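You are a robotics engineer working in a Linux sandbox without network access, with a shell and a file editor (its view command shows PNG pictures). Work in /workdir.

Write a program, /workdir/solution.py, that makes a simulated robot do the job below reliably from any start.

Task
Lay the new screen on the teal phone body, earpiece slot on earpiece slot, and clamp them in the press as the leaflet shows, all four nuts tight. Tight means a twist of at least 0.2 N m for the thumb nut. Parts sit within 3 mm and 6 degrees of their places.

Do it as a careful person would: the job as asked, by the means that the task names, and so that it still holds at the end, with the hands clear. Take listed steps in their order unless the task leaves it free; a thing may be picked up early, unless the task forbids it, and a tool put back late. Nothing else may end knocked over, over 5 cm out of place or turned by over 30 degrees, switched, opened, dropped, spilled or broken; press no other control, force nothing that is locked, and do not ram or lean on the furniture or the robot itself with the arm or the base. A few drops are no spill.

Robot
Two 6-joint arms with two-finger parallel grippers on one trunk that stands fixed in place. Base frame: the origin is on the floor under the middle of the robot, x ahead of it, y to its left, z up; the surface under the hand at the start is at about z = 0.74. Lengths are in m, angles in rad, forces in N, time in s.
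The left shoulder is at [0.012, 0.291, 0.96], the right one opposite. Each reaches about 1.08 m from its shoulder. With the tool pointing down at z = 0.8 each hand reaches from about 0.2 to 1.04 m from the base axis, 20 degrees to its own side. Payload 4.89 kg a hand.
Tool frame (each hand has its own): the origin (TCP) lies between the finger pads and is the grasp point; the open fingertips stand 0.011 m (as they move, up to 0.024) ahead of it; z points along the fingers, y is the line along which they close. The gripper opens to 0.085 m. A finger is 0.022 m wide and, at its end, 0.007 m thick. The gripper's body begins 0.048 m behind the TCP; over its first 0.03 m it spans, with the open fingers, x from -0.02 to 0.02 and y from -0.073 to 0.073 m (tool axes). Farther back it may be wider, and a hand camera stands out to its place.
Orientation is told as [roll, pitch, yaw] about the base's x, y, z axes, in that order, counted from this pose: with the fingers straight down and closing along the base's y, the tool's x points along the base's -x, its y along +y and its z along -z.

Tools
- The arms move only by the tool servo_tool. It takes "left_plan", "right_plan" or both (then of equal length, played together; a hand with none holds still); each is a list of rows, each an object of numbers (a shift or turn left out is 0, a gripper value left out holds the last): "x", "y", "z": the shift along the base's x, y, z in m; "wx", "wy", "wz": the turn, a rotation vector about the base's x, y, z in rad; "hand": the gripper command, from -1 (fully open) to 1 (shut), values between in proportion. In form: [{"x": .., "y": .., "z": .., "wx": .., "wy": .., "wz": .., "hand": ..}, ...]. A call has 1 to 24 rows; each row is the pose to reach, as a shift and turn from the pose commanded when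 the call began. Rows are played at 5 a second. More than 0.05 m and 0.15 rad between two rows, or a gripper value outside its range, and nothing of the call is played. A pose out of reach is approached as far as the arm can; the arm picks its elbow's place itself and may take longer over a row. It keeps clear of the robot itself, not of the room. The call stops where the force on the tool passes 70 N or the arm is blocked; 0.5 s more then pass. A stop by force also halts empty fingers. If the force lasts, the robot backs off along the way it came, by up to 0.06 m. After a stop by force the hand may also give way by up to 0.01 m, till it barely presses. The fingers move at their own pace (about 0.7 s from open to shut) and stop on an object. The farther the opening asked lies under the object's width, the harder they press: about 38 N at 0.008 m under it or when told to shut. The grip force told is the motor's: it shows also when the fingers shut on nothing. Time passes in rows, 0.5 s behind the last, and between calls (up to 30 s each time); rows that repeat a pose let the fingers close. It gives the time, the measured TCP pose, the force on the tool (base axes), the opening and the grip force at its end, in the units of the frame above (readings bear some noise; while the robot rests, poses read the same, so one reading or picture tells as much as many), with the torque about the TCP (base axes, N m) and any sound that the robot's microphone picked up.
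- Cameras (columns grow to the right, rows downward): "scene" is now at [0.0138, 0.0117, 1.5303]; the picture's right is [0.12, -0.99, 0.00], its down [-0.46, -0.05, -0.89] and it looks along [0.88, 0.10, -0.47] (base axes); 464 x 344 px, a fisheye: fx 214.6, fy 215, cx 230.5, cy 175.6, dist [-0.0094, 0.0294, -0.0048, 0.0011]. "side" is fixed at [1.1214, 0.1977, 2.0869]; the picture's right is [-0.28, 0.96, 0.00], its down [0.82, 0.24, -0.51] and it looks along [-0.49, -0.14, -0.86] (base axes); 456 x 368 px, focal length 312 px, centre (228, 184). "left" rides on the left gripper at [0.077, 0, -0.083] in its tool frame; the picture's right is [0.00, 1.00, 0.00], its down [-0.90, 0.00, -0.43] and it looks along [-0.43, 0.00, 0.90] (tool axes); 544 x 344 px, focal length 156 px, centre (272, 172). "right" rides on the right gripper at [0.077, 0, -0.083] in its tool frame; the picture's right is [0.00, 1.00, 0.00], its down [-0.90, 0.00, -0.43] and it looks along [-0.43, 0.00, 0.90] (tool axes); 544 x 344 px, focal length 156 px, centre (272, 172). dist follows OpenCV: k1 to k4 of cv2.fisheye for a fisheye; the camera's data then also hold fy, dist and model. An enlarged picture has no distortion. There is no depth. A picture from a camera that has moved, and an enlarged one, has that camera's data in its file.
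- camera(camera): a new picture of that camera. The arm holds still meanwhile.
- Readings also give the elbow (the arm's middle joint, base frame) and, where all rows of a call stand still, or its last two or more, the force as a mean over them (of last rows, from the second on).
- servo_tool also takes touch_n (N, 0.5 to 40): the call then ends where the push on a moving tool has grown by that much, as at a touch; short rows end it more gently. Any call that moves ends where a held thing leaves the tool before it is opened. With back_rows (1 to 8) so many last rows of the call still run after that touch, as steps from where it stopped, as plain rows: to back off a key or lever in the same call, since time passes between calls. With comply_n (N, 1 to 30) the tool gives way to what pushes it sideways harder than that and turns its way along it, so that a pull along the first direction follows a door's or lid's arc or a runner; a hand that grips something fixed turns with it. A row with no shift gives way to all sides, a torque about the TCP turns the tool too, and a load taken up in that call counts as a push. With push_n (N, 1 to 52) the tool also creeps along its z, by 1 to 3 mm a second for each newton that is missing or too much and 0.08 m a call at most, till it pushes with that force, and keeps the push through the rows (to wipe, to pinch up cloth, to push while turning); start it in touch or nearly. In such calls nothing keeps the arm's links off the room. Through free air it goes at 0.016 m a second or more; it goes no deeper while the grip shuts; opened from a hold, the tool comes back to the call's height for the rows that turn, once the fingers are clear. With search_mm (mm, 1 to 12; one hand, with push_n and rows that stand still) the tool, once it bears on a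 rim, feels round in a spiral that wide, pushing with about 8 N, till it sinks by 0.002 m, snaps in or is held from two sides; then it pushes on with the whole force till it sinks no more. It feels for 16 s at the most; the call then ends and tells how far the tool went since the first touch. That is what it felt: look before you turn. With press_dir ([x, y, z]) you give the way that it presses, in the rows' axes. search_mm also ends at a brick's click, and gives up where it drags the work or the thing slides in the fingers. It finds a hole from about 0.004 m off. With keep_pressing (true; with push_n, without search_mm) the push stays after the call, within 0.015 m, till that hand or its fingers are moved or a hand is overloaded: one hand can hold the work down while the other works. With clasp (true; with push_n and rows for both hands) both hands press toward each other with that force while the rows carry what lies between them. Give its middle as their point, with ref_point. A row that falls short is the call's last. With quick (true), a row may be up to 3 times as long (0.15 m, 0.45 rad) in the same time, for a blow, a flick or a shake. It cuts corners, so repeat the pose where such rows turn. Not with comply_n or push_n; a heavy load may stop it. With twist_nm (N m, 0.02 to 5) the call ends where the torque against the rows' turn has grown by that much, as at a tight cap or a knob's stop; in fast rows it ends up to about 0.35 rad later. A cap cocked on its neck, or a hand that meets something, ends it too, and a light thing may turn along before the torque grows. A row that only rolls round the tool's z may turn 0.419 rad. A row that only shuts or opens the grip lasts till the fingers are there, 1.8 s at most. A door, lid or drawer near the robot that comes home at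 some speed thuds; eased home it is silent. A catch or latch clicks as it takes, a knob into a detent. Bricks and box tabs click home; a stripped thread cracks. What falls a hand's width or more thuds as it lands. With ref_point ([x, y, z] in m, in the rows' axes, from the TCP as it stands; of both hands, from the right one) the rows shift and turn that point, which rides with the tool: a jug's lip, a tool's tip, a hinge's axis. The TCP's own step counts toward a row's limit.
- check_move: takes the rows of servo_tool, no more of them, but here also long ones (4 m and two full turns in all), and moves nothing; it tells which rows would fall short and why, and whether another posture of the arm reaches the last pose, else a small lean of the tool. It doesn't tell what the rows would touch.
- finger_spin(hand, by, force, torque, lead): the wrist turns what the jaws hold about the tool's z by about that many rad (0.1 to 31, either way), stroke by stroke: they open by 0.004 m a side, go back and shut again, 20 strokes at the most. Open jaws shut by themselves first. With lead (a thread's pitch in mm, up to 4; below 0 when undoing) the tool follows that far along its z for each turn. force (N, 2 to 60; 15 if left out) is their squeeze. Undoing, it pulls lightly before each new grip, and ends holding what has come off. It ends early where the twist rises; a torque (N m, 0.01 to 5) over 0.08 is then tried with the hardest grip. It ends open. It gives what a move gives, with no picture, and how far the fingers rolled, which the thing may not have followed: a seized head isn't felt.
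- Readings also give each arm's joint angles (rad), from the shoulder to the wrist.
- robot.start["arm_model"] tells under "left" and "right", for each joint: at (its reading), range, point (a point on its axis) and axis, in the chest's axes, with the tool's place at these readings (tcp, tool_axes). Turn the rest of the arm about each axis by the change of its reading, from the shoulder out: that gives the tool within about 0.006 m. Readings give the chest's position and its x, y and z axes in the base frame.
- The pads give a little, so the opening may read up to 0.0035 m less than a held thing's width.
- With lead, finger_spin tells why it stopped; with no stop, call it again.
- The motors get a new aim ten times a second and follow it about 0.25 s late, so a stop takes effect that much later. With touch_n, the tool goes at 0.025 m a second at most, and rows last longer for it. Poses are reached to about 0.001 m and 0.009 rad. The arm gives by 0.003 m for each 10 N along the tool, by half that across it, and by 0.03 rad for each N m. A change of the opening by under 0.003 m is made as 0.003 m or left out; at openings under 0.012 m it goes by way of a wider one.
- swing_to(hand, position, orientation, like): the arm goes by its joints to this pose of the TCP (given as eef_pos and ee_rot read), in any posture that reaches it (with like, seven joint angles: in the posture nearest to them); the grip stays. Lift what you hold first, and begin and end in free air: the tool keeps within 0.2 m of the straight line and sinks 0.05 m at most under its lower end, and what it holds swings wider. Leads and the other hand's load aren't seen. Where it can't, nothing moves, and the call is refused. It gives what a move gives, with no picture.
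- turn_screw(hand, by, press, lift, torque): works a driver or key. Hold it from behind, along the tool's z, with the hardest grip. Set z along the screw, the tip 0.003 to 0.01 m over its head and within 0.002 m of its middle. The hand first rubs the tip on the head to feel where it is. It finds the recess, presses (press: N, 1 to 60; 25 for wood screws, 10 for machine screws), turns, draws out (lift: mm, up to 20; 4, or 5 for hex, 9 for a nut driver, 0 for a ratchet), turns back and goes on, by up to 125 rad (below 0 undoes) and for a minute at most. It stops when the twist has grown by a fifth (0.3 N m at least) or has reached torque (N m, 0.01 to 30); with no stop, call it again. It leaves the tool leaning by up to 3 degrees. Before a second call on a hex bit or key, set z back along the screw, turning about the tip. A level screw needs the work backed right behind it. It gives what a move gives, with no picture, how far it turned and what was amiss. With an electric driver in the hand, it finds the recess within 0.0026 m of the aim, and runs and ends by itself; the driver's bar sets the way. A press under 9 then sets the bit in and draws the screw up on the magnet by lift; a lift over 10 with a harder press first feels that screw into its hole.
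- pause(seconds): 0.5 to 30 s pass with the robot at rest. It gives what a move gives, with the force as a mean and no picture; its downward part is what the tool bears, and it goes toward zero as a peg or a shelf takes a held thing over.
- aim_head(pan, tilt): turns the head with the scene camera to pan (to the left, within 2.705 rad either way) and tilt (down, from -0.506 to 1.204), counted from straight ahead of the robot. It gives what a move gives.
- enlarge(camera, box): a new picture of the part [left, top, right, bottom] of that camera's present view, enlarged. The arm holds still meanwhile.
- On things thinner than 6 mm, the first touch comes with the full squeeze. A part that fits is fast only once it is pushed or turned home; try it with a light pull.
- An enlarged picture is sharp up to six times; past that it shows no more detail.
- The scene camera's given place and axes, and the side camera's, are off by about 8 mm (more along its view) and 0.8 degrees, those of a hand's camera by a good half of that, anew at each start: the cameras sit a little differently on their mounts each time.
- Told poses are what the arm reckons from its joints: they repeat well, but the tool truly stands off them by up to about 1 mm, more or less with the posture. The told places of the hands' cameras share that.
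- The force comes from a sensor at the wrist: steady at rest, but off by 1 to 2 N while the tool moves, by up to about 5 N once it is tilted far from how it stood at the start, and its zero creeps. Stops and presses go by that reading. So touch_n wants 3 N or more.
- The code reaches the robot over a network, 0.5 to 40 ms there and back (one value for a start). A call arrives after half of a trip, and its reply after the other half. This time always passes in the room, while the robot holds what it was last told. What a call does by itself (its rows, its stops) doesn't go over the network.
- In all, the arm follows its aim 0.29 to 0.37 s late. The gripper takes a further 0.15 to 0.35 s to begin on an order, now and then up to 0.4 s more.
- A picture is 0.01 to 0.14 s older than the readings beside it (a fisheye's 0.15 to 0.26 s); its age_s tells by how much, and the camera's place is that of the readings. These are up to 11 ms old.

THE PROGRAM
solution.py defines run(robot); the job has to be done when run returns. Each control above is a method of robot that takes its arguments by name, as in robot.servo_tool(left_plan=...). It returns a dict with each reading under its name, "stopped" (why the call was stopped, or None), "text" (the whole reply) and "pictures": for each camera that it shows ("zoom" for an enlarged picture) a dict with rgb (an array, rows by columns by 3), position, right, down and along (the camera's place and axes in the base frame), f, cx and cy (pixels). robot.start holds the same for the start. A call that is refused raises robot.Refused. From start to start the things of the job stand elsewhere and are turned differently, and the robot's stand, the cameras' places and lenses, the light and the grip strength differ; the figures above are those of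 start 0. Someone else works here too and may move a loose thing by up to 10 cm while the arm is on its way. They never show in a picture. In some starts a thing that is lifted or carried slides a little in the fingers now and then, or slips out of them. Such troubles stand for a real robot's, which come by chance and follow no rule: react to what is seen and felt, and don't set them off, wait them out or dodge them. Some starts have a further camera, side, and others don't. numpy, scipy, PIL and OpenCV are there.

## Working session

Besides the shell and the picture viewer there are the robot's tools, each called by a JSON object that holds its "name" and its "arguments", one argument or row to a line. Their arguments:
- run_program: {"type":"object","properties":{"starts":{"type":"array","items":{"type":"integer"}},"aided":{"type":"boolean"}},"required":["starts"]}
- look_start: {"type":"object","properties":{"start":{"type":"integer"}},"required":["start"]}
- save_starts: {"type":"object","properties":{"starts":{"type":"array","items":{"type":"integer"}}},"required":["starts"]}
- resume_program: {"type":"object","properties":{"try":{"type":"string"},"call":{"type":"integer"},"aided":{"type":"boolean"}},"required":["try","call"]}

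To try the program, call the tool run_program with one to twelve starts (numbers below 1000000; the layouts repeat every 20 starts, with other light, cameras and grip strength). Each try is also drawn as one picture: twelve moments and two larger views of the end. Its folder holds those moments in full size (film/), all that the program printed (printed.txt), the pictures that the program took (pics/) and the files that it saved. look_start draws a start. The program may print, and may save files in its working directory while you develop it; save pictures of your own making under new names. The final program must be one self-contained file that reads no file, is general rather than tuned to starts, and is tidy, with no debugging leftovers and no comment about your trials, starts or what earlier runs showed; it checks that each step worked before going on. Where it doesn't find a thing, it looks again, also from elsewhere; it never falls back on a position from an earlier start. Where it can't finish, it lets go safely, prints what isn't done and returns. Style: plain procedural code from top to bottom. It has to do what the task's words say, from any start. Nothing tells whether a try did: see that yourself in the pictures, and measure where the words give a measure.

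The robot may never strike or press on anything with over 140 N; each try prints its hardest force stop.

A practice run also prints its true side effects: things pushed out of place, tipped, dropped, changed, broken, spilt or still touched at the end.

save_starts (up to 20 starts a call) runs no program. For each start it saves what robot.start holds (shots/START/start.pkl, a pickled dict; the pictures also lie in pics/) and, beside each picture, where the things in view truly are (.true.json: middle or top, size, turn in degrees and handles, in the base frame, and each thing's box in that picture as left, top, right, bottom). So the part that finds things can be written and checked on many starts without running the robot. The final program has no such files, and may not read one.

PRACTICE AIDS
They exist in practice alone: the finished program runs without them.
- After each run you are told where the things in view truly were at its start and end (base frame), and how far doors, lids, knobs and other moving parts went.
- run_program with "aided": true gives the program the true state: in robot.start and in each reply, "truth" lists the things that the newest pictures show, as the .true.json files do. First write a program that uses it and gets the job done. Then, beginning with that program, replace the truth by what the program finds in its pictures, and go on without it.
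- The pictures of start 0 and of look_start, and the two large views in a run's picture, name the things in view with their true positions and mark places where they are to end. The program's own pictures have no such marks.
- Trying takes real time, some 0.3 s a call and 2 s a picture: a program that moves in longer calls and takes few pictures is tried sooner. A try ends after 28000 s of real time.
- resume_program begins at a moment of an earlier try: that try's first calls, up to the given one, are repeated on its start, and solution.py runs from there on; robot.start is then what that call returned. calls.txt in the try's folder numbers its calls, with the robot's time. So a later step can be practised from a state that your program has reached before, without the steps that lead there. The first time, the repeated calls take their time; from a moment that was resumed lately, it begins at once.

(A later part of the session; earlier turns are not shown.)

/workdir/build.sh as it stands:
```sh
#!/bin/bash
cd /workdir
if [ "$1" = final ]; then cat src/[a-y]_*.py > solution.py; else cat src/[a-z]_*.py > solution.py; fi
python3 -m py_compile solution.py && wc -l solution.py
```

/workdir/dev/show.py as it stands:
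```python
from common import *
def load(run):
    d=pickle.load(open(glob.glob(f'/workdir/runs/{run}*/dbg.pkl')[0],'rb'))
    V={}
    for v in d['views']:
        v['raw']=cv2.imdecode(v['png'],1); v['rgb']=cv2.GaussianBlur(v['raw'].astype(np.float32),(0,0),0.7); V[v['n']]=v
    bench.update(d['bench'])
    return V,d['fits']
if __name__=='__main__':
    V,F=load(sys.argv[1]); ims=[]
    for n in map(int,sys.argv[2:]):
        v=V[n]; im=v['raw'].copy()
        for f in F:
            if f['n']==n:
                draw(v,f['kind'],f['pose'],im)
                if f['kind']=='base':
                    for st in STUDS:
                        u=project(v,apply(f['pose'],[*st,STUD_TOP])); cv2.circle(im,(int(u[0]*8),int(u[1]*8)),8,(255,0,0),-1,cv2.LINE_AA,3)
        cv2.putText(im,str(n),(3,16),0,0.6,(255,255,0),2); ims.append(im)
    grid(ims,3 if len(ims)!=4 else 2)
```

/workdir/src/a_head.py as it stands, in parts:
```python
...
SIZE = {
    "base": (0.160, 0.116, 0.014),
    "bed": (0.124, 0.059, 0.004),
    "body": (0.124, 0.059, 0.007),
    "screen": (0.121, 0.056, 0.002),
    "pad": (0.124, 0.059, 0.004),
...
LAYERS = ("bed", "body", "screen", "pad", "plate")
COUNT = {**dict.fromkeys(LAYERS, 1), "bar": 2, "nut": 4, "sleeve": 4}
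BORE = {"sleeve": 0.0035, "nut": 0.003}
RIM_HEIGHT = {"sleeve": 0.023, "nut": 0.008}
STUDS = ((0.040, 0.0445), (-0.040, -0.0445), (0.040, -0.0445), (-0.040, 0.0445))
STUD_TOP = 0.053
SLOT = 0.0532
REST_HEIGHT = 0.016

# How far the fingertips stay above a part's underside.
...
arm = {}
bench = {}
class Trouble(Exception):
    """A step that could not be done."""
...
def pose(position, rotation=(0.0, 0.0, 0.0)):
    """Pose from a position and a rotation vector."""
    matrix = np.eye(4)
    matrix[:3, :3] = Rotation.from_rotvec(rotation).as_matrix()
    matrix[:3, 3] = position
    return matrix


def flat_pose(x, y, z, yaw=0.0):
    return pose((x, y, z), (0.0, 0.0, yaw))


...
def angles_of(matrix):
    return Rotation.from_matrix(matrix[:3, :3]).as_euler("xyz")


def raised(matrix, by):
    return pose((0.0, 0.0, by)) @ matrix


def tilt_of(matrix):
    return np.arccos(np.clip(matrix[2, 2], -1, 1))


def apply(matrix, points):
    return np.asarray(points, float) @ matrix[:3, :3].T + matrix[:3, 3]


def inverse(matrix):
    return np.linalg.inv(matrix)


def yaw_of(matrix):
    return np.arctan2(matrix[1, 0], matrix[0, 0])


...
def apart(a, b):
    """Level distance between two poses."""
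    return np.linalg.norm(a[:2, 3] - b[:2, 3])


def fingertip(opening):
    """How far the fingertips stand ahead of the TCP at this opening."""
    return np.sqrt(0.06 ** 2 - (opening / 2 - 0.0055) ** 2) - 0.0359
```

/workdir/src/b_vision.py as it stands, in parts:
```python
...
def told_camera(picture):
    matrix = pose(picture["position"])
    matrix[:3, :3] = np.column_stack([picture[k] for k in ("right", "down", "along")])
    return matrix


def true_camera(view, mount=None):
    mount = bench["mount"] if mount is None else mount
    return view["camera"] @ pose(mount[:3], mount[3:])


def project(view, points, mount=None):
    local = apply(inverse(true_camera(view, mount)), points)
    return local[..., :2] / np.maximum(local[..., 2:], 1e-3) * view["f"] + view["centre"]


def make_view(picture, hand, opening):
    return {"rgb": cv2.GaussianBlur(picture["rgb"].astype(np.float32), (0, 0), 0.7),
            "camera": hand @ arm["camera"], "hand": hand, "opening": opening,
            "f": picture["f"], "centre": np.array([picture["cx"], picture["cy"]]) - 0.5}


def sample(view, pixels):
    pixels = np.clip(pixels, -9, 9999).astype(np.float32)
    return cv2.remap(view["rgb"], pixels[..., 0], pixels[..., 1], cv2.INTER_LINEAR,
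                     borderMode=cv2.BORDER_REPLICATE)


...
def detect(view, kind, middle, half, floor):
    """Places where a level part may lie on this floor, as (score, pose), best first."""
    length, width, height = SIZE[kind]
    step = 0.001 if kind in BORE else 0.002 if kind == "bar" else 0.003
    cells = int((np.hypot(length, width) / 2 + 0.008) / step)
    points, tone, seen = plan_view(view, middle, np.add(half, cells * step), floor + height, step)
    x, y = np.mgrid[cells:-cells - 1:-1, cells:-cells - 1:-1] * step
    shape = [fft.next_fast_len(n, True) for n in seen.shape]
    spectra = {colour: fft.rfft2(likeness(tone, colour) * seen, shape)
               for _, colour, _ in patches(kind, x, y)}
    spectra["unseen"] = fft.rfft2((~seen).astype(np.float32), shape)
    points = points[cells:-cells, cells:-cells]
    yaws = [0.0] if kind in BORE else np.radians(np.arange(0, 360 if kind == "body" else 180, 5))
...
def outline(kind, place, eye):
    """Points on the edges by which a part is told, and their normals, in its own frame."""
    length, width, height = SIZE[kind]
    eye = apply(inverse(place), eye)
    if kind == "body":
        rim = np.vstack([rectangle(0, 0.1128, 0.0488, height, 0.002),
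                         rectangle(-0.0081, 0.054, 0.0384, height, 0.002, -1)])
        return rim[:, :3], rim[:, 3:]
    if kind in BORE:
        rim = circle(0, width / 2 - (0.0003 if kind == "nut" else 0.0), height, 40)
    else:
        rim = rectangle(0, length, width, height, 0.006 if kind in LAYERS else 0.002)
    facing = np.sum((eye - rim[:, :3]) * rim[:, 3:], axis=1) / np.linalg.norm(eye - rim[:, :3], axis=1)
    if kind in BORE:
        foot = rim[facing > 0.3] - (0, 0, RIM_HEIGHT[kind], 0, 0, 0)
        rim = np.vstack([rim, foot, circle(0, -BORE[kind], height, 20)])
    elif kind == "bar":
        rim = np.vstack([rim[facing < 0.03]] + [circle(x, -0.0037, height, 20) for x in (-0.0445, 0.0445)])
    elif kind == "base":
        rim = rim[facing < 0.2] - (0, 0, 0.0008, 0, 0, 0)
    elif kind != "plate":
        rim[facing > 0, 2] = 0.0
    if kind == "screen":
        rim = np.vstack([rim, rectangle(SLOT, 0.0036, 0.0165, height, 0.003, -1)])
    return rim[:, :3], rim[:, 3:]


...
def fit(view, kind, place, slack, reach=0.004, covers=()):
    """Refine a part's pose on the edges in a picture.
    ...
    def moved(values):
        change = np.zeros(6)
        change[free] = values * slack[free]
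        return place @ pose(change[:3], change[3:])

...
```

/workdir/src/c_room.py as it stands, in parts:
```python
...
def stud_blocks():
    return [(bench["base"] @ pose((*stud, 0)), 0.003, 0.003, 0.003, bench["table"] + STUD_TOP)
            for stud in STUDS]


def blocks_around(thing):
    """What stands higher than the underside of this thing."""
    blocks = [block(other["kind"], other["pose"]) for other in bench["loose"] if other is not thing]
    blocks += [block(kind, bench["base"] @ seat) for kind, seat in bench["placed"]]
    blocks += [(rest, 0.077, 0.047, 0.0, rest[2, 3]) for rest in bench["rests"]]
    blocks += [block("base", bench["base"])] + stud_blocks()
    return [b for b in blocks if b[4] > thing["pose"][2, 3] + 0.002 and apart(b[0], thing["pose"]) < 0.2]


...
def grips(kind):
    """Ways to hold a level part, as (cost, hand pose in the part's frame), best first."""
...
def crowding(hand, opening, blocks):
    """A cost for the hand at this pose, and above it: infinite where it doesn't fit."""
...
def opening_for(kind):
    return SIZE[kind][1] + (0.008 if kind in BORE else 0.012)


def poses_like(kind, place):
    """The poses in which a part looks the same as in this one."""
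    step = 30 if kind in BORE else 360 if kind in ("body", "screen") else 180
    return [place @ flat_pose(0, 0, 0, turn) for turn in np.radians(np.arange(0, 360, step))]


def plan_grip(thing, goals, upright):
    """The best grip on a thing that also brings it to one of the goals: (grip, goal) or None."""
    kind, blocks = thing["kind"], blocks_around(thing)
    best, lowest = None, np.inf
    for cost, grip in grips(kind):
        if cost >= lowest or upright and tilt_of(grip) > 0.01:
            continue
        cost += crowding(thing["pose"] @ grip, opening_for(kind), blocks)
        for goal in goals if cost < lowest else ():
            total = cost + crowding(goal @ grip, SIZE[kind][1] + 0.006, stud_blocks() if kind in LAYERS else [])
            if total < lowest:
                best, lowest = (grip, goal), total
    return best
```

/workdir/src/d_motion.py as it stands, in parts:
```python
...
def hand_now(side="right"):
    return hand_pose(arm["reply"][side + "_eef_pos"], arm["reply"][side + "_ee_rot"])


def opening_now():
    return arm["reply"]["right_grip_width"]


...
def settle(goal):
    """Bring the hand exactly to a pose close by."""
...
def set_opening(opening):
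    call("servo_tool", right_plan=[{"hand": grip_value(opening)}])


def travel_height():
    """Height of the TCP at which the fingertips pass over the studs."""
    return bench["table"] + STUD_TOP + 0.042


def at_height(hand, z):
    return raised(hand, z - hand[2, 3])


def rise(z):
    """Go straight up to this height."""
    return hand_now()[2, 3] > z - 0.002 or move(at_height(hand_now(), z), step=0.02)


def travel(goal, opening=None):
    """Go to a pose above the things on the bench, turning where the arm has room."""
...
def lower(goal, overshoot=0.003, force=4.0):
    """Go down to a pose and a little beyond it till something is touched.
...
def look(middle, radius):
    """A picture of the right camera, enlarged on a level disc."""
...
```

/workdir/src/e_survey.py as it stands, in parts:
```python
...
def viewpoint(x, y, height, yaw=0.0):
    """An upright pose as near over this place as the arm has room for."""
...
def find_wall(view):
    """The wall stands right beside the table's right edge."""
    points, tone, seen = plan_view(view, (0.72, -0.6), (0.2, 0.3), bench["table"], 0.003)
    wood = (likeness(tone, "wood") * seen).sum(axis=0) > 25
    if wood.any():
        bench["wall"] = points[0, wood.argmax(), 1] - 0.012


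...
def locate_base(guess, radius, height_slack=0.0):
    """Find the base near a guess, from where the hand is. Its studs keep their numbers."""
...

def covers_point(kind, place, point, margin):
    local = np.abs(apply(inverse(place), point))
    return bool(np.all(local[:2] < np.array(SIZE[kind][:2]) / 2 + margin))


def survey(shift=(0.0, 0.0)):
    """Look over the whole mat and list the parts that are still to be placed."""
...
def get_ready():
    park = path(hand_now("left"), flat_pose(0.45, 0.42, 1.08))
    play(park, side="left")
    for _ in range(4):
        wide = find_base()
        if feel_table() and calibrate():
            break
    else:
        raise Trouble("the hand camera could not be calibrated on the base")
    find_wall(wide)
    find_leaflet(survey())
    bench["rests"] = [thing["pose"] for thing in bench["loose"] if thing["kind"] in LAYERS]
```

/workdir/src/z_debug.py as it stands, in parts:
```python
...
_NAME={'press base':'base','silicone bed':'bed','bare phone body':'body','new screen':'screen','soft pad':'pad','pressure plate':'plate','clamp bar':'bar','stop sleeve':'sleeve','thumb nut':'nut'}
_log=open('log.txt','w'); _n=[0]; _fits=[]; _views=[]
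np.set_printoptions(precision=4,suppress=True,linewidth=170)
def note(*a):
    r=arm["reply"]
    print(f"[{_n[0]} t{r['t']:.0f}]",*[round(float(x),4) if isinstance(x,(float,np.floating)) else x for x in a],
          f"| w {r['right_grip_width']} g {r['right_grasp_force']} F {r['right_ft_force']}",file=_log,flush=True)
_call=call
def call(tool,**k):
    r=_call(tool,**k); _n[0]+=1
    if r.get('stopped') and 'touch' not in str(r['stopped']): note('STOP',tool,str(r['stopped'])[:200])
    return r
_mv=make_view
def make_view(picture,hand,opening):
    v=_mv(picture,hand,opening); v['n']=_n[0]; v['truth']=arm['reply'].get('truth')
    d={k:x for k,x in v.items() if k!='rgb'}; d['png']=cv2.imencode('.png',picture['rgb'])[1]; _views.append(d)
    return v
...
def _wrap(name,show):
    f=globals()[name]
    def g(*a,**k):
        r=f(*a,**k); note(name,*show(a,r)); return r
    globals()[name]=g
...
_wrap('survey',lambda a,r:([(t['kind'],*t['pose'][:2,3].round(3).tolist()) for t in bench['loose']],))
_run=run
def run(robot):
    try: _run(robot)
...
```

View /workdir/m1.png

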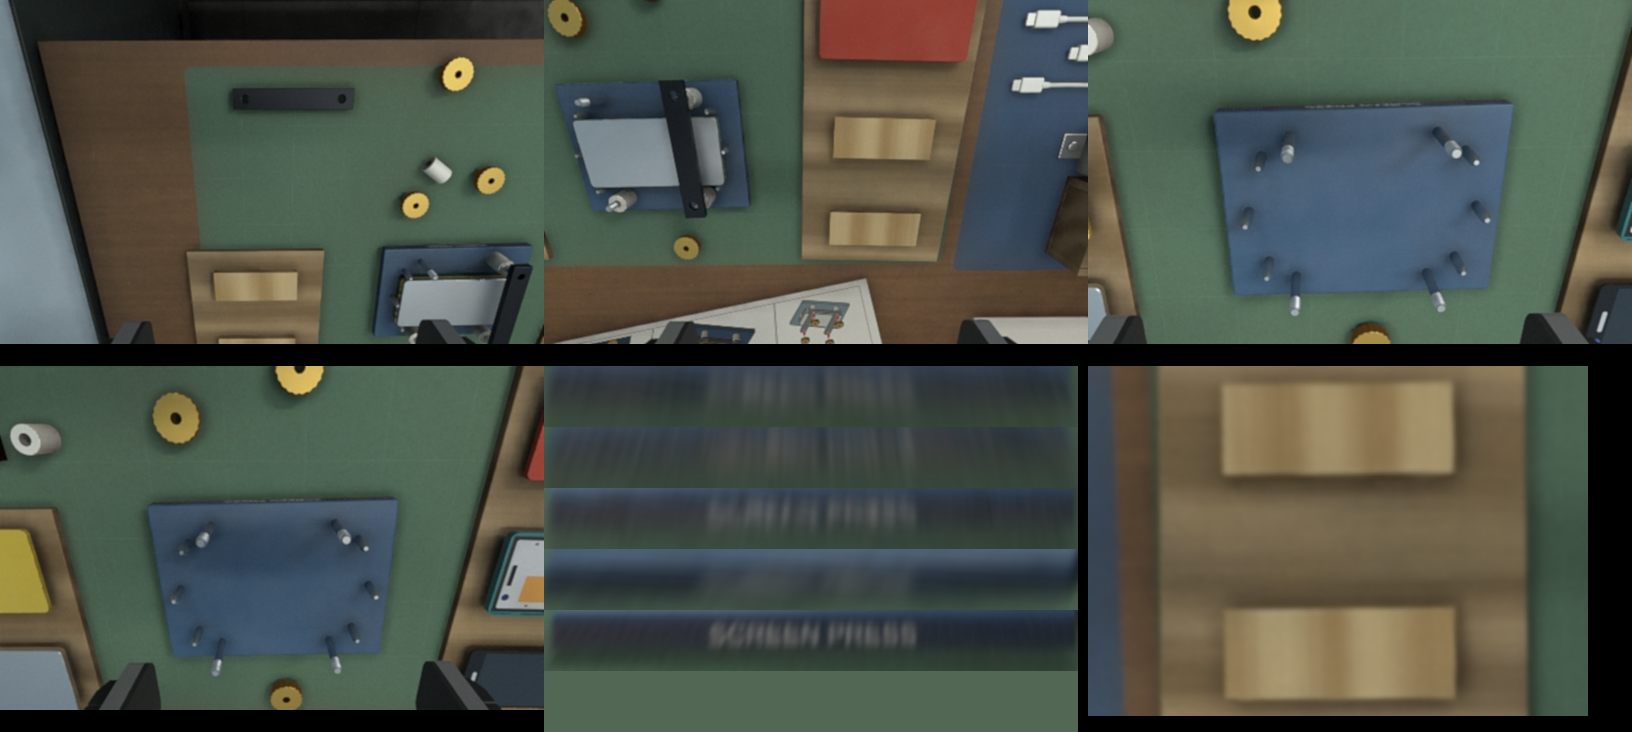

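```bash
cd /workdir; python3 - <<'E'
p='src/a_head.py'; s=open(p).read()
s=s.replace('"nut": 0.003}\nRIM','"nut": 0.0033}\nBEVEL = {"screen": 0.0002, "plate": 0.0005, "sleeve": 0.0002, "bar": 0.0002, "nut": 0.00025}\nRIM')
s=s.replace('REST_HEIGHT = 0.016\n','BOARD_HEIGHT, REST_HEIGHT = 0.008, 0.016\n')
open(p,'w').write(s)
p='src/b_vision.py'; s=open(p).read()
s=s.replace('''    length, width, height = SIZE[kind]
    eye = apply(inverse(place), eye)
''','''    length, width, height = SIZE[kind] - np.array([2, 2, 0]) * BEVEL.get(kind, 0.0)
    eye = apply(inverse(place), eye)
''').replace('width / 2 - (0.0003 if kind == "nut" else 0.0), height, 40','width / 2, height, 40')
open(p,'w').write(s)
p='src/c_room.py'; s=open(p).read()
s=s.replace('''    blocks += [(rest, 0.077, 0.047, 0.0, rest[2, 3]) for rest in bench["rests"]]
''','''    for rest in bench["rests"]:
        blocks += [(rest, 0.077, 0.047, 0.0, bench["table"] + BOARD_HEIGHT),
                   (rest, 0.047, 0.018, 0.0, bench["table"] + REST_HEIGHT)]
''')
old=s[s.index('def plan_grip'):]
new='''def plan_grip(thing, goals, upright):
    """The best grip on a thing that also brings it to one of the goals: (grip, goal) or None."""
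    kind, blocks = thing["kind"], blocks_around(thing)
    best, lowest = None, np.inf
    for cost, grip in grips(kind):
        if cost >= lowest or upright and tilt_of(grip) > 0.01:
            continue
        cost += crowding(thing["pose"] @ grip, opening_for(kind), blocks)
        for goal in goals if cost < lowest else ():
            studs = stud_blocks() if kind in LAYERS else []
            eye = apply(inverse(bench["base"]) @ goal @ grip, arm["camera"][:3, 3])
            overhang = np.max(np.abs(eye[:2]) - np.array(SIZE["base"][:2]) / 2, initial=0.0)
            total = cost + crowding(goal @ grip, SIZE[kind][1] + 0.008, studs) + 5 * min(overhang, 0.06)
            if total < lowest:
                best, lowest = (grip, goal), total
    return best
'''
s=s.replace(old,new)
open(p,'w').write(s)
p='src/e_survey.py'; s=open(p).read()
s=s.replace('''def covers_point(''','''def face_label():
    """Count the base's directions so that its label is in front, as the leaflet's view is."""
    if bench["base"][0, 1] < 0:
        bench["base"] = bench["base"] @ flat_pose(0, 0, 0, np.pi)
    front = apply(bench["base"], (0, -0.07, 0))
    travel(viewpoint(*front[:2], 0.1, yaw_of(bench["base"]) + np.pi / 2))
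    view = look(front, 0.075)
    x, z = np.meshgrid(np.arange(-0.07, 0.07, 0.001), (0.006, 0.008, 0.01))
    face = apply(bench["base"], np.stack([x, 0 * x - SIZE["base"][1] / 2, z], axis=-1))
    red = sample(view, project(view, face))[..., 0]
    note("label", red[np.abs(x) < 0.03].mean(), red[np.abs(x) > 0.04].mean())
    if red[np.abs(x) < 0.03].mean() < 1.25 * red[np.abs(x) > 0.04].mean():
        bench["base"] = bench["base"] @ flat_pose(0, 0, 0, np.pi)


def covers_point(''')
s=s.replace('''    find_wall(wide)
    find_leaflet''','''    find_wall(wide)
    face_label()
    find_leaflet''')
open(p,'w').write(s)
E
cat > src/f_task.py <<'E'


# ---------------------------------------------------------- moving one part

def level_slack(kind, along, height=0.0):
    return along, along, height, 0.0, 0.0, 0.0 if kind in BORE else 0.1


def look_at(kind, place, margin):
    return look(apply(place, (0, 0, SIZE[kind][2] / 2)), SIZE[kind][0] / 2 + margin)


def earpiece_first(view, place):
    """The screen's pose with its x toward the light earpiece slot."""
    x, y = np.meshgrid(SLOT + np.arange(-0.007, 0.0071, 0.001), np.linspace(-0.005, 0.005, 5))
    ends, contrasts = poses_like("pad", place), []
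    for end in ends:
        light = sample(view, project(view, apply(end, np.stack([x, y, 0 * x + 0.002], axis=-1))))
        light = light.mean(axis=(0, 2))
        contrasts.append(np.max(light[4:-4] - np.maximum(light[:-8], light[8:])))
    return ends[np.argmax(contrasts)]


def on_support(place):
    """A level pose, set down on the nearest height that things can lie on there."""
    heights = [0.0, BOARD_HEIGHT, REST_HEIGHT]
    if covers_point("base", bench["base"], place[:3, 3], 0.0):
        heights = [SIZE["base"][2]] + [seat[2, 3] + SIZE[kind][2] for kind, seat in bench["placed"]]
    height = min(heights, key=lambda h: abs(bench["table"] + h - place[2, 3]))
    return flat_pose(*place[:2, 3], bench["table"] + height, yaw_of(place))


def locate(thing):
    """See exactly where a thing lies, close to its last place."""
    kind, guess = thing["kind"], thing["pose"]
    view = look_at(kind, guess, 0.028)
    found = detect(view, kind, guess[:2, 3], (0.022, 0.022), guess[2, 3])
    for _, place in sorted(found, key=lambda hit: apart(hit[1], guess)):
        if kind == "screen":
            place = earpiece_first(view, place)
        place, _ = fit(view, kind, place, level_slack(kind, 0.006, 0.008))
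        place, quality = fit(view, kind, on_support(place), level_slack(kind, 0.003), 0.003)
        if quality > 0.55:
            thing["pose"] = place
            return True
    return False


def free_rests(thing):
    """Poses for a thing on the wooden rests that are empty by now."""
    return [goal for rest in bench["rests"]
            if not any(covers_point("bed", rest, other["pose"][:3, 3], 0.012) for other in bench["loose"])
            for goal in poses_like(thing["kind"], rest)
            if crowding(goal @ grips(thing["kind"])[0][1], 0.03, []) < np.inf]


def approach(thing, seat):
    """Hover over a thing and choose the grip: (grip, goal), or None if it isn't there.

    A thing that only a leaning hand can reach, and that has to go on a stud, is
    first brought to an empty rest.
    """
    kind = thing["kind"]
    for seen in range(3):
        goals = poses_like(kind if seen else kind.replace("screen", "pad"), bench["base"] @ seat)
        plan = plan_grip(thing, goals, kind not in LAYERS) or plan_grip(thing, free_rests(thing), False)
        if plan is None:
            raise Trouble(f"the hand has no room to take the {kind}")
        hover = at_height(thing["pose"] @ plan[0], travel_height())
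        if seen == 2 or seen and apart(hover, hand_now()) < 0.03:
            travel(hover, opening_for(kind))
            return plan
        if not travel(hover, opening_for(kind)) or not locate(thing):
            return None


def holding(kind):
    return abs(opening_now() - SIZE[kind][1] + 0.001) < 0.003 and arm["reply"]["right_grasp_force"] > 5


def slide_slack(kind):
    return 0.005, 0.0005, 0.005, 0.0, 0.15, 0.0 if kind in BORE else 0.01


def pick(thing, grip):
    """Grip a thing and lift it. Returns how it is held, or None.

    That is its pose in the hand, and the pose that the camera alone gives for it.
    """
    kind = thing["kind"]
    hand = thing["pose"] @ grip
    settle(at_height(hand, travel_height()))
    if lower(hand, overshoot=0.0) > 0.002:
        return None
    settle(hand)
    set_opening(SIZE[kind][1] - 0.008)
    note("gripped", kind)
    if not holding(kind):
        return None
    place = thing["pose"]
    if kind in BORE:
        place = flat_pose(*place[:3, 3], yaw_of(hand))
    view = look_at(kind, place, 0.012)
    place, quality = fit(view, kind, place, level_slack(kind, 0.003), 0.003)
    if quality < 0.45:
        return None
    seen, _ = fit(view, kind, place, slide_slack(kind), 0.002)
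    held = {"pose": inverse(hand_now()) @ place, "seen": inverse(hand_now()) @ seen}
    rise(travel_height() + 0.005)
    note("lifted", kind)
    return held if holding(kind) else None


def follow_slide(kind, held):
    """Look at the held part, and update how it is held if it has slid in the fingers."""
    before = hand_now() @ held["seen"]
    view = look_at(kind, before, 0.014)
    now, quality = max((fit(view, kind, before @ pose((x, 0, 0)), slide_slack(kind), 0.003)
                        for x in (0.0, -0.004, 0.004)), key=lambda result: result[1])
    points, _ = outline(kind, before, true_camera(view)[:3, 3])
    shift = np.linalg.norm(project(view, apply(now, points)) - project(view, apply(before, points)), axis=1)
    shift = shift.mean() / view["f"] * np.linalg.norm(true_camera(view)[:3, 3] - now[:3, 3])
    note("slide", kind, quality, shift * 1000, (inverse(before) @ now)[:3, 3] * 1000)
    if quality > 0.5 and shift > 0.0006:
        seen = inverse(hand_now()) @ now
        held.update(pose=seen @ inverse(held["seen"]) @ held["pose"], seen=seen)


def follow_base(covers=()):
    """Measure the base again from where the hand is. False if it has been moved."""
    covers = list(covers) + [(kind, bench["base"] @ seat) for kind, seat in bench["placed"]]
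    view = look(bench["base"][:3, 3], 0.1)
    place, quality = fit(view, "base", bench["base"], level_slack("base", 0.002), 0.002, covers)
    if quality > 0.6:
        bench["base"] = place
    return quality > 0.6


def let_go(kind):
    """Open the fingers a little and take the hand up."""
    if opening_now() < opening_for(kind) - 0.003:
        set_opening(opening_for(kind))
    rise(travel_height() + 0.005)


def carry(thing, held, goal, z):
    """Bring the held thing over a goal. If it is lost on the way, note where."""
    hover = at_height(goal, z) @ inverse(held["pose"])
    arrived = travel(hover)
    if not holding(thing["kind"]):
        thing["pose"] = on_support(at_height(hand_now() @ held["pose"], thing["pose"][2, 3]))
        return False
    return arrived


def set_aside(thing, held, goal):
    if carry(thing, held, goal, bench["table"] + STUD_TOP + 0.008):
        lower(goal @ inverse(held["pose"]))
        thing["pose"] = goal


def feel_for_stud():
    """Spiral round on top of a stud until the held part sinks onto it."""
    call("servo_tool", right_plan=[{"z": 0.0}] * 3, push_n=6, search_mm=3)
    note("search", arm["reply"]["stopped"])


def put(thing, held, seat):
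    """Bring the held thing down into its seat on the base. False if it isn't there."""
    kind = thing["kind"]
    z = bench["table"] + STUD_TOP + 0.008
    for _ in range(4):
        if not carry(thing, held, bench["base"] @ seat, z):
            return False
        follow_slide(kind, held)
        if not follow_base([(kind, hand_now() @ held["pose"])]):
            refind_base()
            continue
        hand = bench["base"] @ seat @ inverse(held["pose"])
        settle(raised(hand, z - bench["table"] - seat[2, 3]))
        if kind == "sleeve":
            hand = at_height(hand, bench["table"] + stack_height() + fingertip(0.016) + 0.0015)
        if kind == "nut":
            hand = raised(hand, STUD_TOP - seat[2, 3])
        gap = lower(hand, overshoot=0.0 if kind == "sleeve" else 0.003)
        note("put", kind, gap)
        if gap > 0.005 and kind in ("sleeve", "bar") and holding(kind):
            feel_for_stud()
            gap = hand_now()[2, 3] - hand[2, 3]
        if gap < 0.002 or not holding(kind):
            thing["pose"] = bench["base"] @ seat
            return True
    raise Trouble(f"the {kind} does not go into its place")


def is_seated(kind, seat):
    """Check in a picture that a part lies in its seat."""
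    place = bench["base"] @ seat
    view = look_at(kind, place, 0.014)
    if kind == "screen" and earpiece_first(view, place)[:2, 0] @ place[:2, 0] < 0:
        return False
    seen, quality = fit(view, kind, place, level_slack(kind, 0.003, 0.003), 0.003)
    off = inverse(place) @ seen
    return quality > 0.5 and np.linalg.norm(off[:2, 3]) < 0.0028 and abs(off[2, 3]) < 0.003


def screw_down():
    for _ in range(4):
        call("finger_spin", hand="right", by=25, torque=0.3, lead=1.0)
        note("spin", hand_now()[:3, 3], arm["reply"]["text"].split("head pan")[-1])
        if arm["reply"]["stopped"]:
            break


# ----------------------------------------------------------------- the job

def stack_height():
    return sum(SIZE[kind][2] for kind in ("base",) + LAYERS)


def refind_base():
    for height in (0.16, 0.25):
        travel(viewpoint(*bench["base"][:2, 3] - (0.03, 0.0), height))
        if locate_base(bench["base"], 0.12):
            return
    raise Trouble("the press base is lost from sight")


def nearest_loose(kind):
    """The part of this kind to take next; the mat is looked over again if none is known."""
    for shift in ((0.0, 0.0), (0.05, 0.06), (-0.06, -0.05), None):
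        things = [thing for thing in bench["loose"] if thing["kind"] == kind]
        if things:
            return min(things, key=lambda thing: apart(thing["pose"], bench["base"]))
        if shift is not None:
            survey(shift)
    raise Trouble(f"no {kind} was found")


def assemble(kind, seat):
    """Take a part of this kind and bring it to its seat, as often as it takes."""
    for _ in range(10):
        thing = nearest_loose(kind)
        plan = approach(thing, seat)
        if plan is None:
            survey()
            continue
        grip, goal = plan
        note("plan", kind, np.degrees(angles_of(thing["pose"] @ grip)).round(), goal[:3, 3])
        held = pick(thing, grip)
        if held is not None and kind in BORE:
            goal = goal @ flat_pose(0, 0, 0, yaw_of(grip))
        if held is None:
            let_go(kind)
        elif apart(goal, bench["base"] @ seat) > 0.001:
            set_aside(thing, held, goal)
            let_go(kind)
        else:
            done = put(thing, held, inverse(bench["base"]) @ goal)
            if done and kind == "nut":
                screw_down()
            let_go(kind)
            if done and is_seated(kind, seat):
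                bench["loose"] = [other for other in bench["loose"] if other is not thing]
                bench["placed"].append((kind, seat))
                return
    raise Trouble(f"the {kind} is not in its place")


def run(robot):
    arm.update(robot=robot, reply=robot.start)
    arm["camera"] = inverse(hand_now()) @ told_camera(robot.start["pictures"]["right"])
    bench.update(table=0.74, mount=np.zeros(6), white=np.zeros(3), wall=-0.62, leaflet=([0.0], [2.0]),
                 loose=[], placed=[], rests=[])
    try:
        get_ready()
        z = SIZE["base"][2]
        for kind in LAYERS:
            assemble(kind, pose((0, 0, z)))
            z += SIZE[kind][2]
        for stud in STUDS:
            assemble("sleeve", pose((*stud, SIZE["base"][2])))
        for stud in STUDS[:2]:
            assemble("bar", flat_pose(stud[0], 0, z, np.pi / 2))
        for stud in STUDS:
            assemble("nut", pose((*stud, z + SIZE["bar"][2])))
    except Trouble as trouble:
        print("Not done:", trouble)
    rise(1.0)
E
python3 - <<'E'
p='/workdir/src/z_debug.py'; s=open(p).read()
s=s.replace("""    if r.get('stopped') and 'touch' not in str(r['stopped']): note('STOP',tool,str(r['stopped'])[:200])
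""","""    if tool not in('camera','enlarge'):
        print(_n[0],tool,{a:(len(b) if 'plan' in a else b) for a,b in k.items()},r['right_eef_pos'],r['right_ee_rot'],r['right_ft_force'],r['right_grip_width'],r['right_grasp_force'],r['stopped'],file=_all,flush=True)
        if r.get('stopped') and 'as much as was asked' not in str(r['stopped']): note('STOP',tool,str(r['stopped'])[:200],r['right_eef_pos'])
        for l in r['text'].split('\\n'):
            if 'sound' in l or 'heard' in l: note('SOUND',l)
""").replace("_log=open(","_all=open('all.txt','w'); _log=open(")
s=s.replace("""          f"| w {r['right_grip_width']} g {r['right_grasp_force']} F {r['right_ft_force']}",file=_log,flush=True)""","""          f"| w {r['right_grip_width']} g {r['right_grasp_force']}",file=_log,flush=True)""")
s=s.replace("_run=run\n","_wrap('is_seated',lambda a,r:(a[0],r))\n_wrap('follow_base',lambda a,r:(r,))\n_run=run\n")
s=s.replace("""def make_view(picture,hand,opening):
    v=_mv(picture,hand,opening);""","""def make_view(picture,hand,opening):
    if opening==0.0: return _mv(picture,hand,opening)
    v=_mv(picture,hand,opening);""")
open(p,'w').write(s)
E
./build.sh
```

```text
1142 solution.py
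```

{"name": "run_program", "arguments": {
  "starts": [26],
  "aided": true
}}

```text
start 26: the program ran to its end; ended at 249 s after 175 calls; force stops 0; side effects: none; picture: runs/011_start26/film.png
truly, at the start (base frame, m): press base middle [0.627, -0.181, 0.766], turned -97.0 degrees; silicone bed middle [0.52, 0.015, 0.758], turned -90.0 degrees; bare phone body middle [0.61, 0.015, 0.76], turned -90.0 degrees; new screen middle [0.7, 0.015, 0.757], turned -90.0 degrees; soft pad middle [0.62, -0.399, 0.758], turned -72.0 degrees; pressure plate middle [0.705, -0.371, 0.759], turned -72.0 degrees; clamp bar middle [0.465, -0.398, 0.744], turned -20.0 degrees; clamp bar middle [0.525, -0.343, 0.744], turned -2.0 degrees; stop sleeve middle [0.477, -0.295, 0.751], turned 53.0 degrees; stop sleeve middle [0.531, -0.158, 0.751], turned -51.0 degrees; stop sleeve middle [0.767, 0.012, 0.751], turned 22.0 degrees; stop sleeve middle [0.527, -0.223, 0.751], turned 119.0 degrees; thumb nut middle [0.487, -0.159, 0.747], turned 112.0 degrees; thumb nut middle [0.728, -0.205, 0.747], turned 102.0 degrees; thumb nut middle [0.434, -0.093, 0.747], turned 78.0 degrees; thumb nut middle [0.445, 0.051, 0.747], turned -162.0 degrees
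truly, at the end (base frame, m): press base middle [0.627, -0.181, 0.766], turned -97.0 degrees; silicone bed middle [0.626, -0.181, 0.756], turned -97.0 degrees; bare phone body middle [0.627, -0.181, 0.762], turned -97.0 degrees; new screen middle [0.752, 0.014, 0.747], turned -90.0 degrees; soft pad middle [0.62, -0.399, 0.758], turned -72.0 degrees; pressure plate middle [0.705, -0.371, 0.759], turned -72.0 degrees; clamp bar middle [0.465, -0.398, 0.744], turned -20.0 degrees; clamp bar middle [0.525, -0.343, 0.744], turned -2.0 degrees; stop sleeve middle [0.477, -0.295, 0.751], turned 53.0 degrees; stop sleeve middle [0.531, -0.158, 0.751], turned -51.0 degrees; stop sleeve middle [0.787, 0.012, 0.751], turned 26.0 degrees; stop sleeve middle [0.527, -0.223, 0.751], turned 119.0 degrees; thumb nut middle [0.487, -0.159, 0.747], turned 112.0 degrees; thumb nut middle [0.728, -0.205, 0.747], turned 102.0 degrees; thumb nut middle [0.434, -0.093, 0.747], turned 78.0 degrees; thumb nut middle [0.445, 0.051, 0.747], turned -162.0 degrees
Not done: the screen is not in its place
```

```bash
cd /workdir; cat > dev/lg.sh <<'E'
#!/bin/bash
grep -v "\] fit \|follow_base True\|\] gripped\|find_wall\|feel_table True" /workdir/runs/$1*/log.txt | cut -c1-${2:-170}
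E
chmod +x dev/lg.sh; dev/lg.sh 011 300
```

```text
[20 t35] calibrate True [-0.0021 -0.0007  0.0078  0.0054  0.0094  0.0057] | w 0.0848 g 0.1
[22 t37] label 62.9904 35.9713 | w 0.0848 g 0.1
[30 t45] survey [('bed', 0.518, 0.014), ('body', 0.608, 0.017), ('screen', 0.698, 0.014), ('pad', 0.62, -0.397), ('plate', 0.704, -0.37), ('bar', 0.464, -0.397), ('bar', 0.524, -0.343), ('nut', 0.433, -0.093), ('nut', 0.728, -0.205), ('nut', 0.445, 0.051), ('nut', 0.486, -0.159), ('sleeve', 0.527, -
[33 t53] plan bed [ 0.  0. 90.] [ 0.6261 -0.1814  0.7542] | w 0.0707 g 0.1
[43 t66] lifted bed | w 0.0592 g 20.6
[45 t68] slide bed 1.0 0.2216 [-0.2204 -0.0446 -0.0153] | w 0.0592 g 20.8
[47 t72] put bed 0.0006 | w 0.0592 g 20.3
[50 t74] is_seated bed True | w 0.071 g 0.0
[53 t77] plan body [ 0.  0. 90.] [ 0.6265 -0.181   0.7582] | w 0.071 g 0.0
[63 t90] lifted body | w 0.0592 g 20.5
[65 t91] slide body 1.0 0.0435 [-0.021  -0.0151 -0.0208] | w 0.0592 g 21.0
[70 t98] put body -0.0002 | w 0.0592 g 20.9
[73 t101] is_seated body True | w 0.0717 g 0.0
[76 t105] plan screen [ 0.  0. 90.] [ 0.6265 -0.1811  0.7652] | w 0.0685 g 0.0
[84 t116] STOP servo_tool stopped in row 1 (right hand): the held thing left the tool; the commanded pose is now the measured one [0.6992, 0.0148, 0.775] | w 0.0474 g 0.2
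[89 t120] plan screen [ 0.  0. 92.] [ 0.6265 -0.1811  0.7652] | w 0.0685 g 0.0
[97 t132] plan screen [ 0.  0. 92.] [ 0.6265 -0.1811  0.7652] | w 0.0685 g 0.0
[115 t153] survey [('screen', 0.747, 0.014), ('pad', 0.621, -0.4), ('plate', 0.705, -0.37), ('bar', 0.465, -0.397), ('bar', 0.525, -0.343), ('nut', 0.434, -0.093), ('nut', 0.486, -0.159), ('nut', 0.728, -0.205), ('nut', 0.446, 0.051), ('sleeve', 0.528, -0.223), ('sleeve', 0.477, -0.295), ('sleeve', 
[125 t168] survey [('screen', 0.747, 0.014), ('pad', 0.621, -0.4), ('plate', 0.705, -0.37), ('bar', 0.465, -0.397), ('bar', 0.525, -0.343), ('nut', 0.434, -0.093), ('nut', 0.727, -0.205), ('nut', 0.486, -0.159), ('nut', 0.446, 0.051), ('sleeve', 0.527, -0.222), ('sleeve', 0.477, -0.295), ('sleeve', 
[135 t184] survey [('screen', 0.747, 0.014), ('pad', 0.618, -0.397), ('plate', 0.705, -0.37), ('bar', 0.523, -0.343), ('bar', 0.465, -0.397), ('nut', 0.727, -0.205), ('nut', 0.434, -0.094), ('nut', 0.487, -0.159), ('nut', 0.445, 0.05), ('sleeve', 0.527, -0.222), ('sleeve', 0.477, -0.295), ('sleeve',
[145 t200] survey [('screen', 0.747, 0.014), ('pad', 0.621, -0.4), ('plate', 0.705, -0.37), ('bar', 0.465, -0.397), ('bar', 0.525, -0.343), ('nut', 0.434, -0.094), ('nut', 0.727, -0.206), ('nut', 0.445, 0.051), ('nut', 0.486, -0.159), ('sleeve', 0.528, -0.223), ('sleeve', 0.477, -0.294), ('sleeve', 
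[155 t216] survey [('screen', 0.747, 0.014), ('pad', 0.618, -0.4), ('plate', 0.705, -0.37), ('bar', 0.465, -0.397), ('bar', 0.525, -0.343), ('nut', 0.434, -0.093), ('nut', 0.727, -0.205), ('nut', 0.486, -0.159), ('nut', 0.445, 0.051), ('sleeve', 0.527, -0.222), ('sleeve', 0.477, -0.295), ('sleeve', 
[165 t232] survey [('screen', 0.747, 0.014), ('pad', 0.621, -0.397), ('plate', 0.705, -0.37), ('bar', 0.465, -0.397), ('bar', 0.525, -0.343), ('nut', 0.433, -0.094), ('nut', 0.486, -0.159), ('nut', 0.727, -0.206), ('nut', 0.445, 0.051), ('sleeve', 0.528, -0.222), ('sleeve', 0.477, -0.295), ('sleeve'
[175 t249] survey [('screen', 0.747, 0.014), ('pad', 0.621, -0.397), ('plate', 0.705, -0.37), ('bar', 0.465, -0.397), ('bar', 0.525, -0.343), ('nut', 0.434, -0.094), ('nut', 0.727, -0.205), ('nut', 0.487, -0.159), ('nut', 0.445, 0.051), ('sleeve', 0.527, -0.222), ('sleeve', 0.477, -0.295), ('sleeve'
```

```bash
cd /workdir; sed -i "s/_wrap('survey'.*/_wrap('survey',lambda a,r:(' '.join(f\"{t['kind'][:3]}{t['pose'][0,3]*1000:.0f},{t['pose'][1,3]*1000:.0f}\" for t in bench['loose']),))/" src/z_debug.py; awk '$1>=74 && $1<=106' runs/011_start26/all.txt | cut -c1-200; grep "fit screen" runs/011_start26/log.txt | head -12 | cut -c1-130; cd dev; python3 show.py 011 76 89 97 117
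```

```text
74 servo_tool {'right_plan': 5} [0.6982, 0.0124, 0.835] [-0.002, 0.002, 1.573] [-0.2, 0.3, -0.3] 0.0685 0.0 None
76 servo_tool {'right_plan': 1} [0.6994, 0.0164, 0.8352] [-0.002, 0.002, 1.573] [0.2, -0.5, 0.5] 0.0685 0.0 None
77 servo_tool {'right_plan': 1} [0.7004, 0.016, 0.8352] [0.005, -0.002, 1.564] [-0.1, 0.1, 0.2] 0.0685 0.1 None
78 servo_tool {'right_plan': 1} [0.6998, 0.015, 0.8349] [-0.002, 0.002, 1.573] [-0.2, -0.1, 0.4] 0.0685 0.1 None
79 servo_tool {'right_plan': 1} [0.6989, 0.0158, 0.835] [-0.002, 0.002, 1.573] [0.3, -0.2, 0.4] 0.0685 0.0 None
80 servo_tool {'right_plan': 17, 'touch_n': 4.0} [0.7003, 0.0155, 0.7755] [0.005, -0.002, 1.564] [0.8, -0.9, 0.3] 0.0685 0.1 None
81 servo_tool {'right_plan': 1} [0.7001, 0.0155, 0.7745] [-0.002, 0.002, 1.573] [0.4, -0.2, 0.6] 0.0685 0.0 None
82 servo_tool {'right_plan': 1} [0.7002, 0.0156, 0.7747] [-0.002, 0.002, 1.573] [0.3, -0.3, 0.1] 0.0685 0.2 None
83 servo_tool {'right_plan': 1} [0.6989, 0.0154, 0.7757] [0.005, -0.002, 1.564] [0.5, 0.2, 0.6] 0.0685 0.1 None
84 servo_tool {'right_plan': 1} [0.6992, 0.0148, 0.775] [-0.001, -0.002, 1.564] [1.0, 0.1, 0.4] 0.0474 0.2 stopped in row 1 (right hand): the held thing left the tool; the commanded pose is now the me
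85 servo_tool {'right_plan': 1} [0.6992, 0.0148, 0.7751] [-0.001, -0.002, 1.564] [0.4, 0.1, 0.2] 0.0685 0.0 None
86 servo_tool {'right_plan': 4} [0.6994, 0.0148, 0.8405] [-0.001, -0.003, 1.564] [0.4, -0.1, -0.2] 0.0685 0.0 None
87 servo_tool {'right_plan': 1} [0.6996, 0.0154, 0.8346] [0.0, -0.002, 1.571] [0.2, 0.0, 0.1] 0.0685 0.0 None
89 servo_tool {'right_plan': 1} [0.7114, 0.0139, 0.8356] [0.0, -0.002, 1.607] [0.1, 0.2, 0.2] 0.0685 0.0 None
90 servo_tool {'right_plan': 1} [0.7115, 0.0137, 0.8354] [0.0, -0.002, 1.607] [-0.2, 0.1, 0.2] 0.0685 0.1 None
91 servo_tool {'right_plan': 17, 'touch_n': 4.0} [0.7118, 0.0135, 0.7751] [0.004, 0.005, 1.607] [0.4, -0.2, 0.4] 0.0685 0.1 None
92 servo_tool {'right_plan': 1} [0.7123, 0.0137, 0.7789] [-0.004, 0.007, 1.611] [0.0, -1.0, 6.6] 0.0483 2.5 None
93 servo_tool {'right_plan': 1} [0.7122, 0.0137, 0.7784] [-0.002, 0.007, 1.609] [0.3, 0.0, -0.8] 0.0685 0.1 None
94 servo_tool {'right_plan': 4} [0.7117, 0.0128, 0.8366] [-0.002, 0.007, 1.609] [0.2, -0.2, -0.4] 0.0685 0.0 None
95 servo_tool {'right_plan': 1} [0.7112, 0.0142, 0.8355] [0.002, -0.005, 1.609] [0.3, -0.4, 0.0] 0.0685 0.0 None
97 servo_tool {'right_plan': 1} [0.7118, 0.0295, 0.8346] [-0.002, 0.007, 1.618] [0.8, 0.0, -0.2] 0.0685 0.0 None
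98 servo_tool {'right_plan': 1} [0.7127, 0.031, 0.835] [0.002, -0.007, 1.608] [-0.3, 0.1, -0.7] 0.0685 0.0 None
99 servo_tool {'right_plan': 1} [0.7118, 0.0302, 0.8359] [-0.002, 0.007, 1.618] [0.4, 0.2, 0.2] 0.0685 0.0 None
100 servo_tool {'right_plan': 1} [0.7128, 0.0298, 0.8347] [0.0, -0.005, 1.609] [0.5, -0.1, -0.2] 0.0685 0.0 None
101 servo_tool {'right_plan': 17, 'touch_n': 4.0} [0.7119, 0.0303, 0.7754] [0.005, 0.003, 1.618] [1.4, -0.1, 1.0] 0.0685 0.0 None
102 servo_tool {'right_plan': 1} [0.7119, 0.0303, 0.7751] [-0.005, 0.0, 1.611] [0.4, -0.4, 0.2] 0.0685 0.0 None
103 servo_tool {'right_plan': 1} [0.7119, 0.0306, 0.7769] [-0.002, 0.0, 1.611] [-0.6, -0.1, 4.0] 0.0486 1.2 None
104 servo_tool {'right_plan': 1} [0.7119, 0.0305, 0.777] [-0.002, 0.0, 1.611] [0.8, -0.1, 0.0] 0.0685 0.0 None
105 servo_tool {'right_plan': 4} [0.7122, 0.0301, 0.8378] [-0.002, 0.0, 1.611] [0.3, -0.6, 0.2] 0.0685 0.1 None
106 servo_tool {'right_plan': 1} [0.7122, 0.0303, 0.835] [-0.002, 0.0, 1.611] [0.1, -0.5, 0.1] 0.0685 0.0 None
[75 t103] fit screen q 0.94 d [-2.98 -0.29 -0.58] [ 0.   0.  -0.1] vs truth [-0.2  0.6 -0.4] tilt 0 | w 0.0685 g 0.0
[75 t103] fit screen q 0.89 d [ 0.08 -0.02  0.  ] [0. 0. 0.] vs truth [-0.2  0.5  0.2] tilt 0 | w 0.0685 g 0.0
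[88 t119] fit screen q 0.91 d [-2.06  0.96 -0.5 ] [ 0.   0.  -2.8] vs truth [-0.4 -0.3 -0.3] tilt 0 | w 0.0685 g 0.0
[88 t119] fit screen q 0.88 d [ 0.05 -0.09  0.  ] [ 0.  0. -0.] vs truth [-0.5 -0.4  0.2] tilt 0 | w 0.0685 g 0.0
[96 t130] fit screen q 0.90 d [-1.74 -0.51 -0.34] [ 0.   0.  -2.5] vs truth [-0.1  0.3 -0.2] tilt 0 | w 0.0685 g 0.0
[96 t130] fit screen q 0.90 d [ 0.09 -0.02  0.  ] [ 0.  0. -0.] vs truth [-0.2  0.2  0.2] tilt 0 | w 0.0685 g 0.0
[107 t144] fit screen q 0.09 d [ 8.5  -0.35 -7.4 ] [0.  0.  2.5] vs truth [-15.3   0.8   2.8] tilt 12 | w 0.0685 g 0.0
[107 t144] fit screen q 0.12 d [0.24 1.38 0.  ] [0.  0.  1.5] vs truth [-16.4   1.5   2.2] tilt 12 | w 0.0685 g 0.0
[117 t160] fit screen q 0.77 d [ -3.95  -0.81 -13.62] [ 0.   0.  -0.1] vs truth [-1.3 -0.1 -3.5] tilt 12 | w 0.0685 g 0.0
[117 t160] fit screen q 0.49 d [-0.09  0.    0.  ] [0.  0.  0.5] vs truth [-1.3 -0.  -5.8] tilt 12 | w 0.0685 g 0.0
[127 t175] fit screen q 0.75 d [ -1.08  -0.93 -13.56] [ 0.   0.  -0.1] vs truth [-1.4  0.  -3.4] tilt 12 | w 0.0685 g 0.0
[127 t175] fit screen q 0.49 d [-0.09  0.19  0.  ] [0.  0.  0.4] vs truth [-1.2  0.1 -5.8] tilt 12 | w 0.0685 g 0.0Traceback (most recent call last):
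  File "/workdir/dev/show.py", line 12, in <module>
    v=V[n]; im=v['raw'].copy()
      ~^^^
KeyError: 76
```

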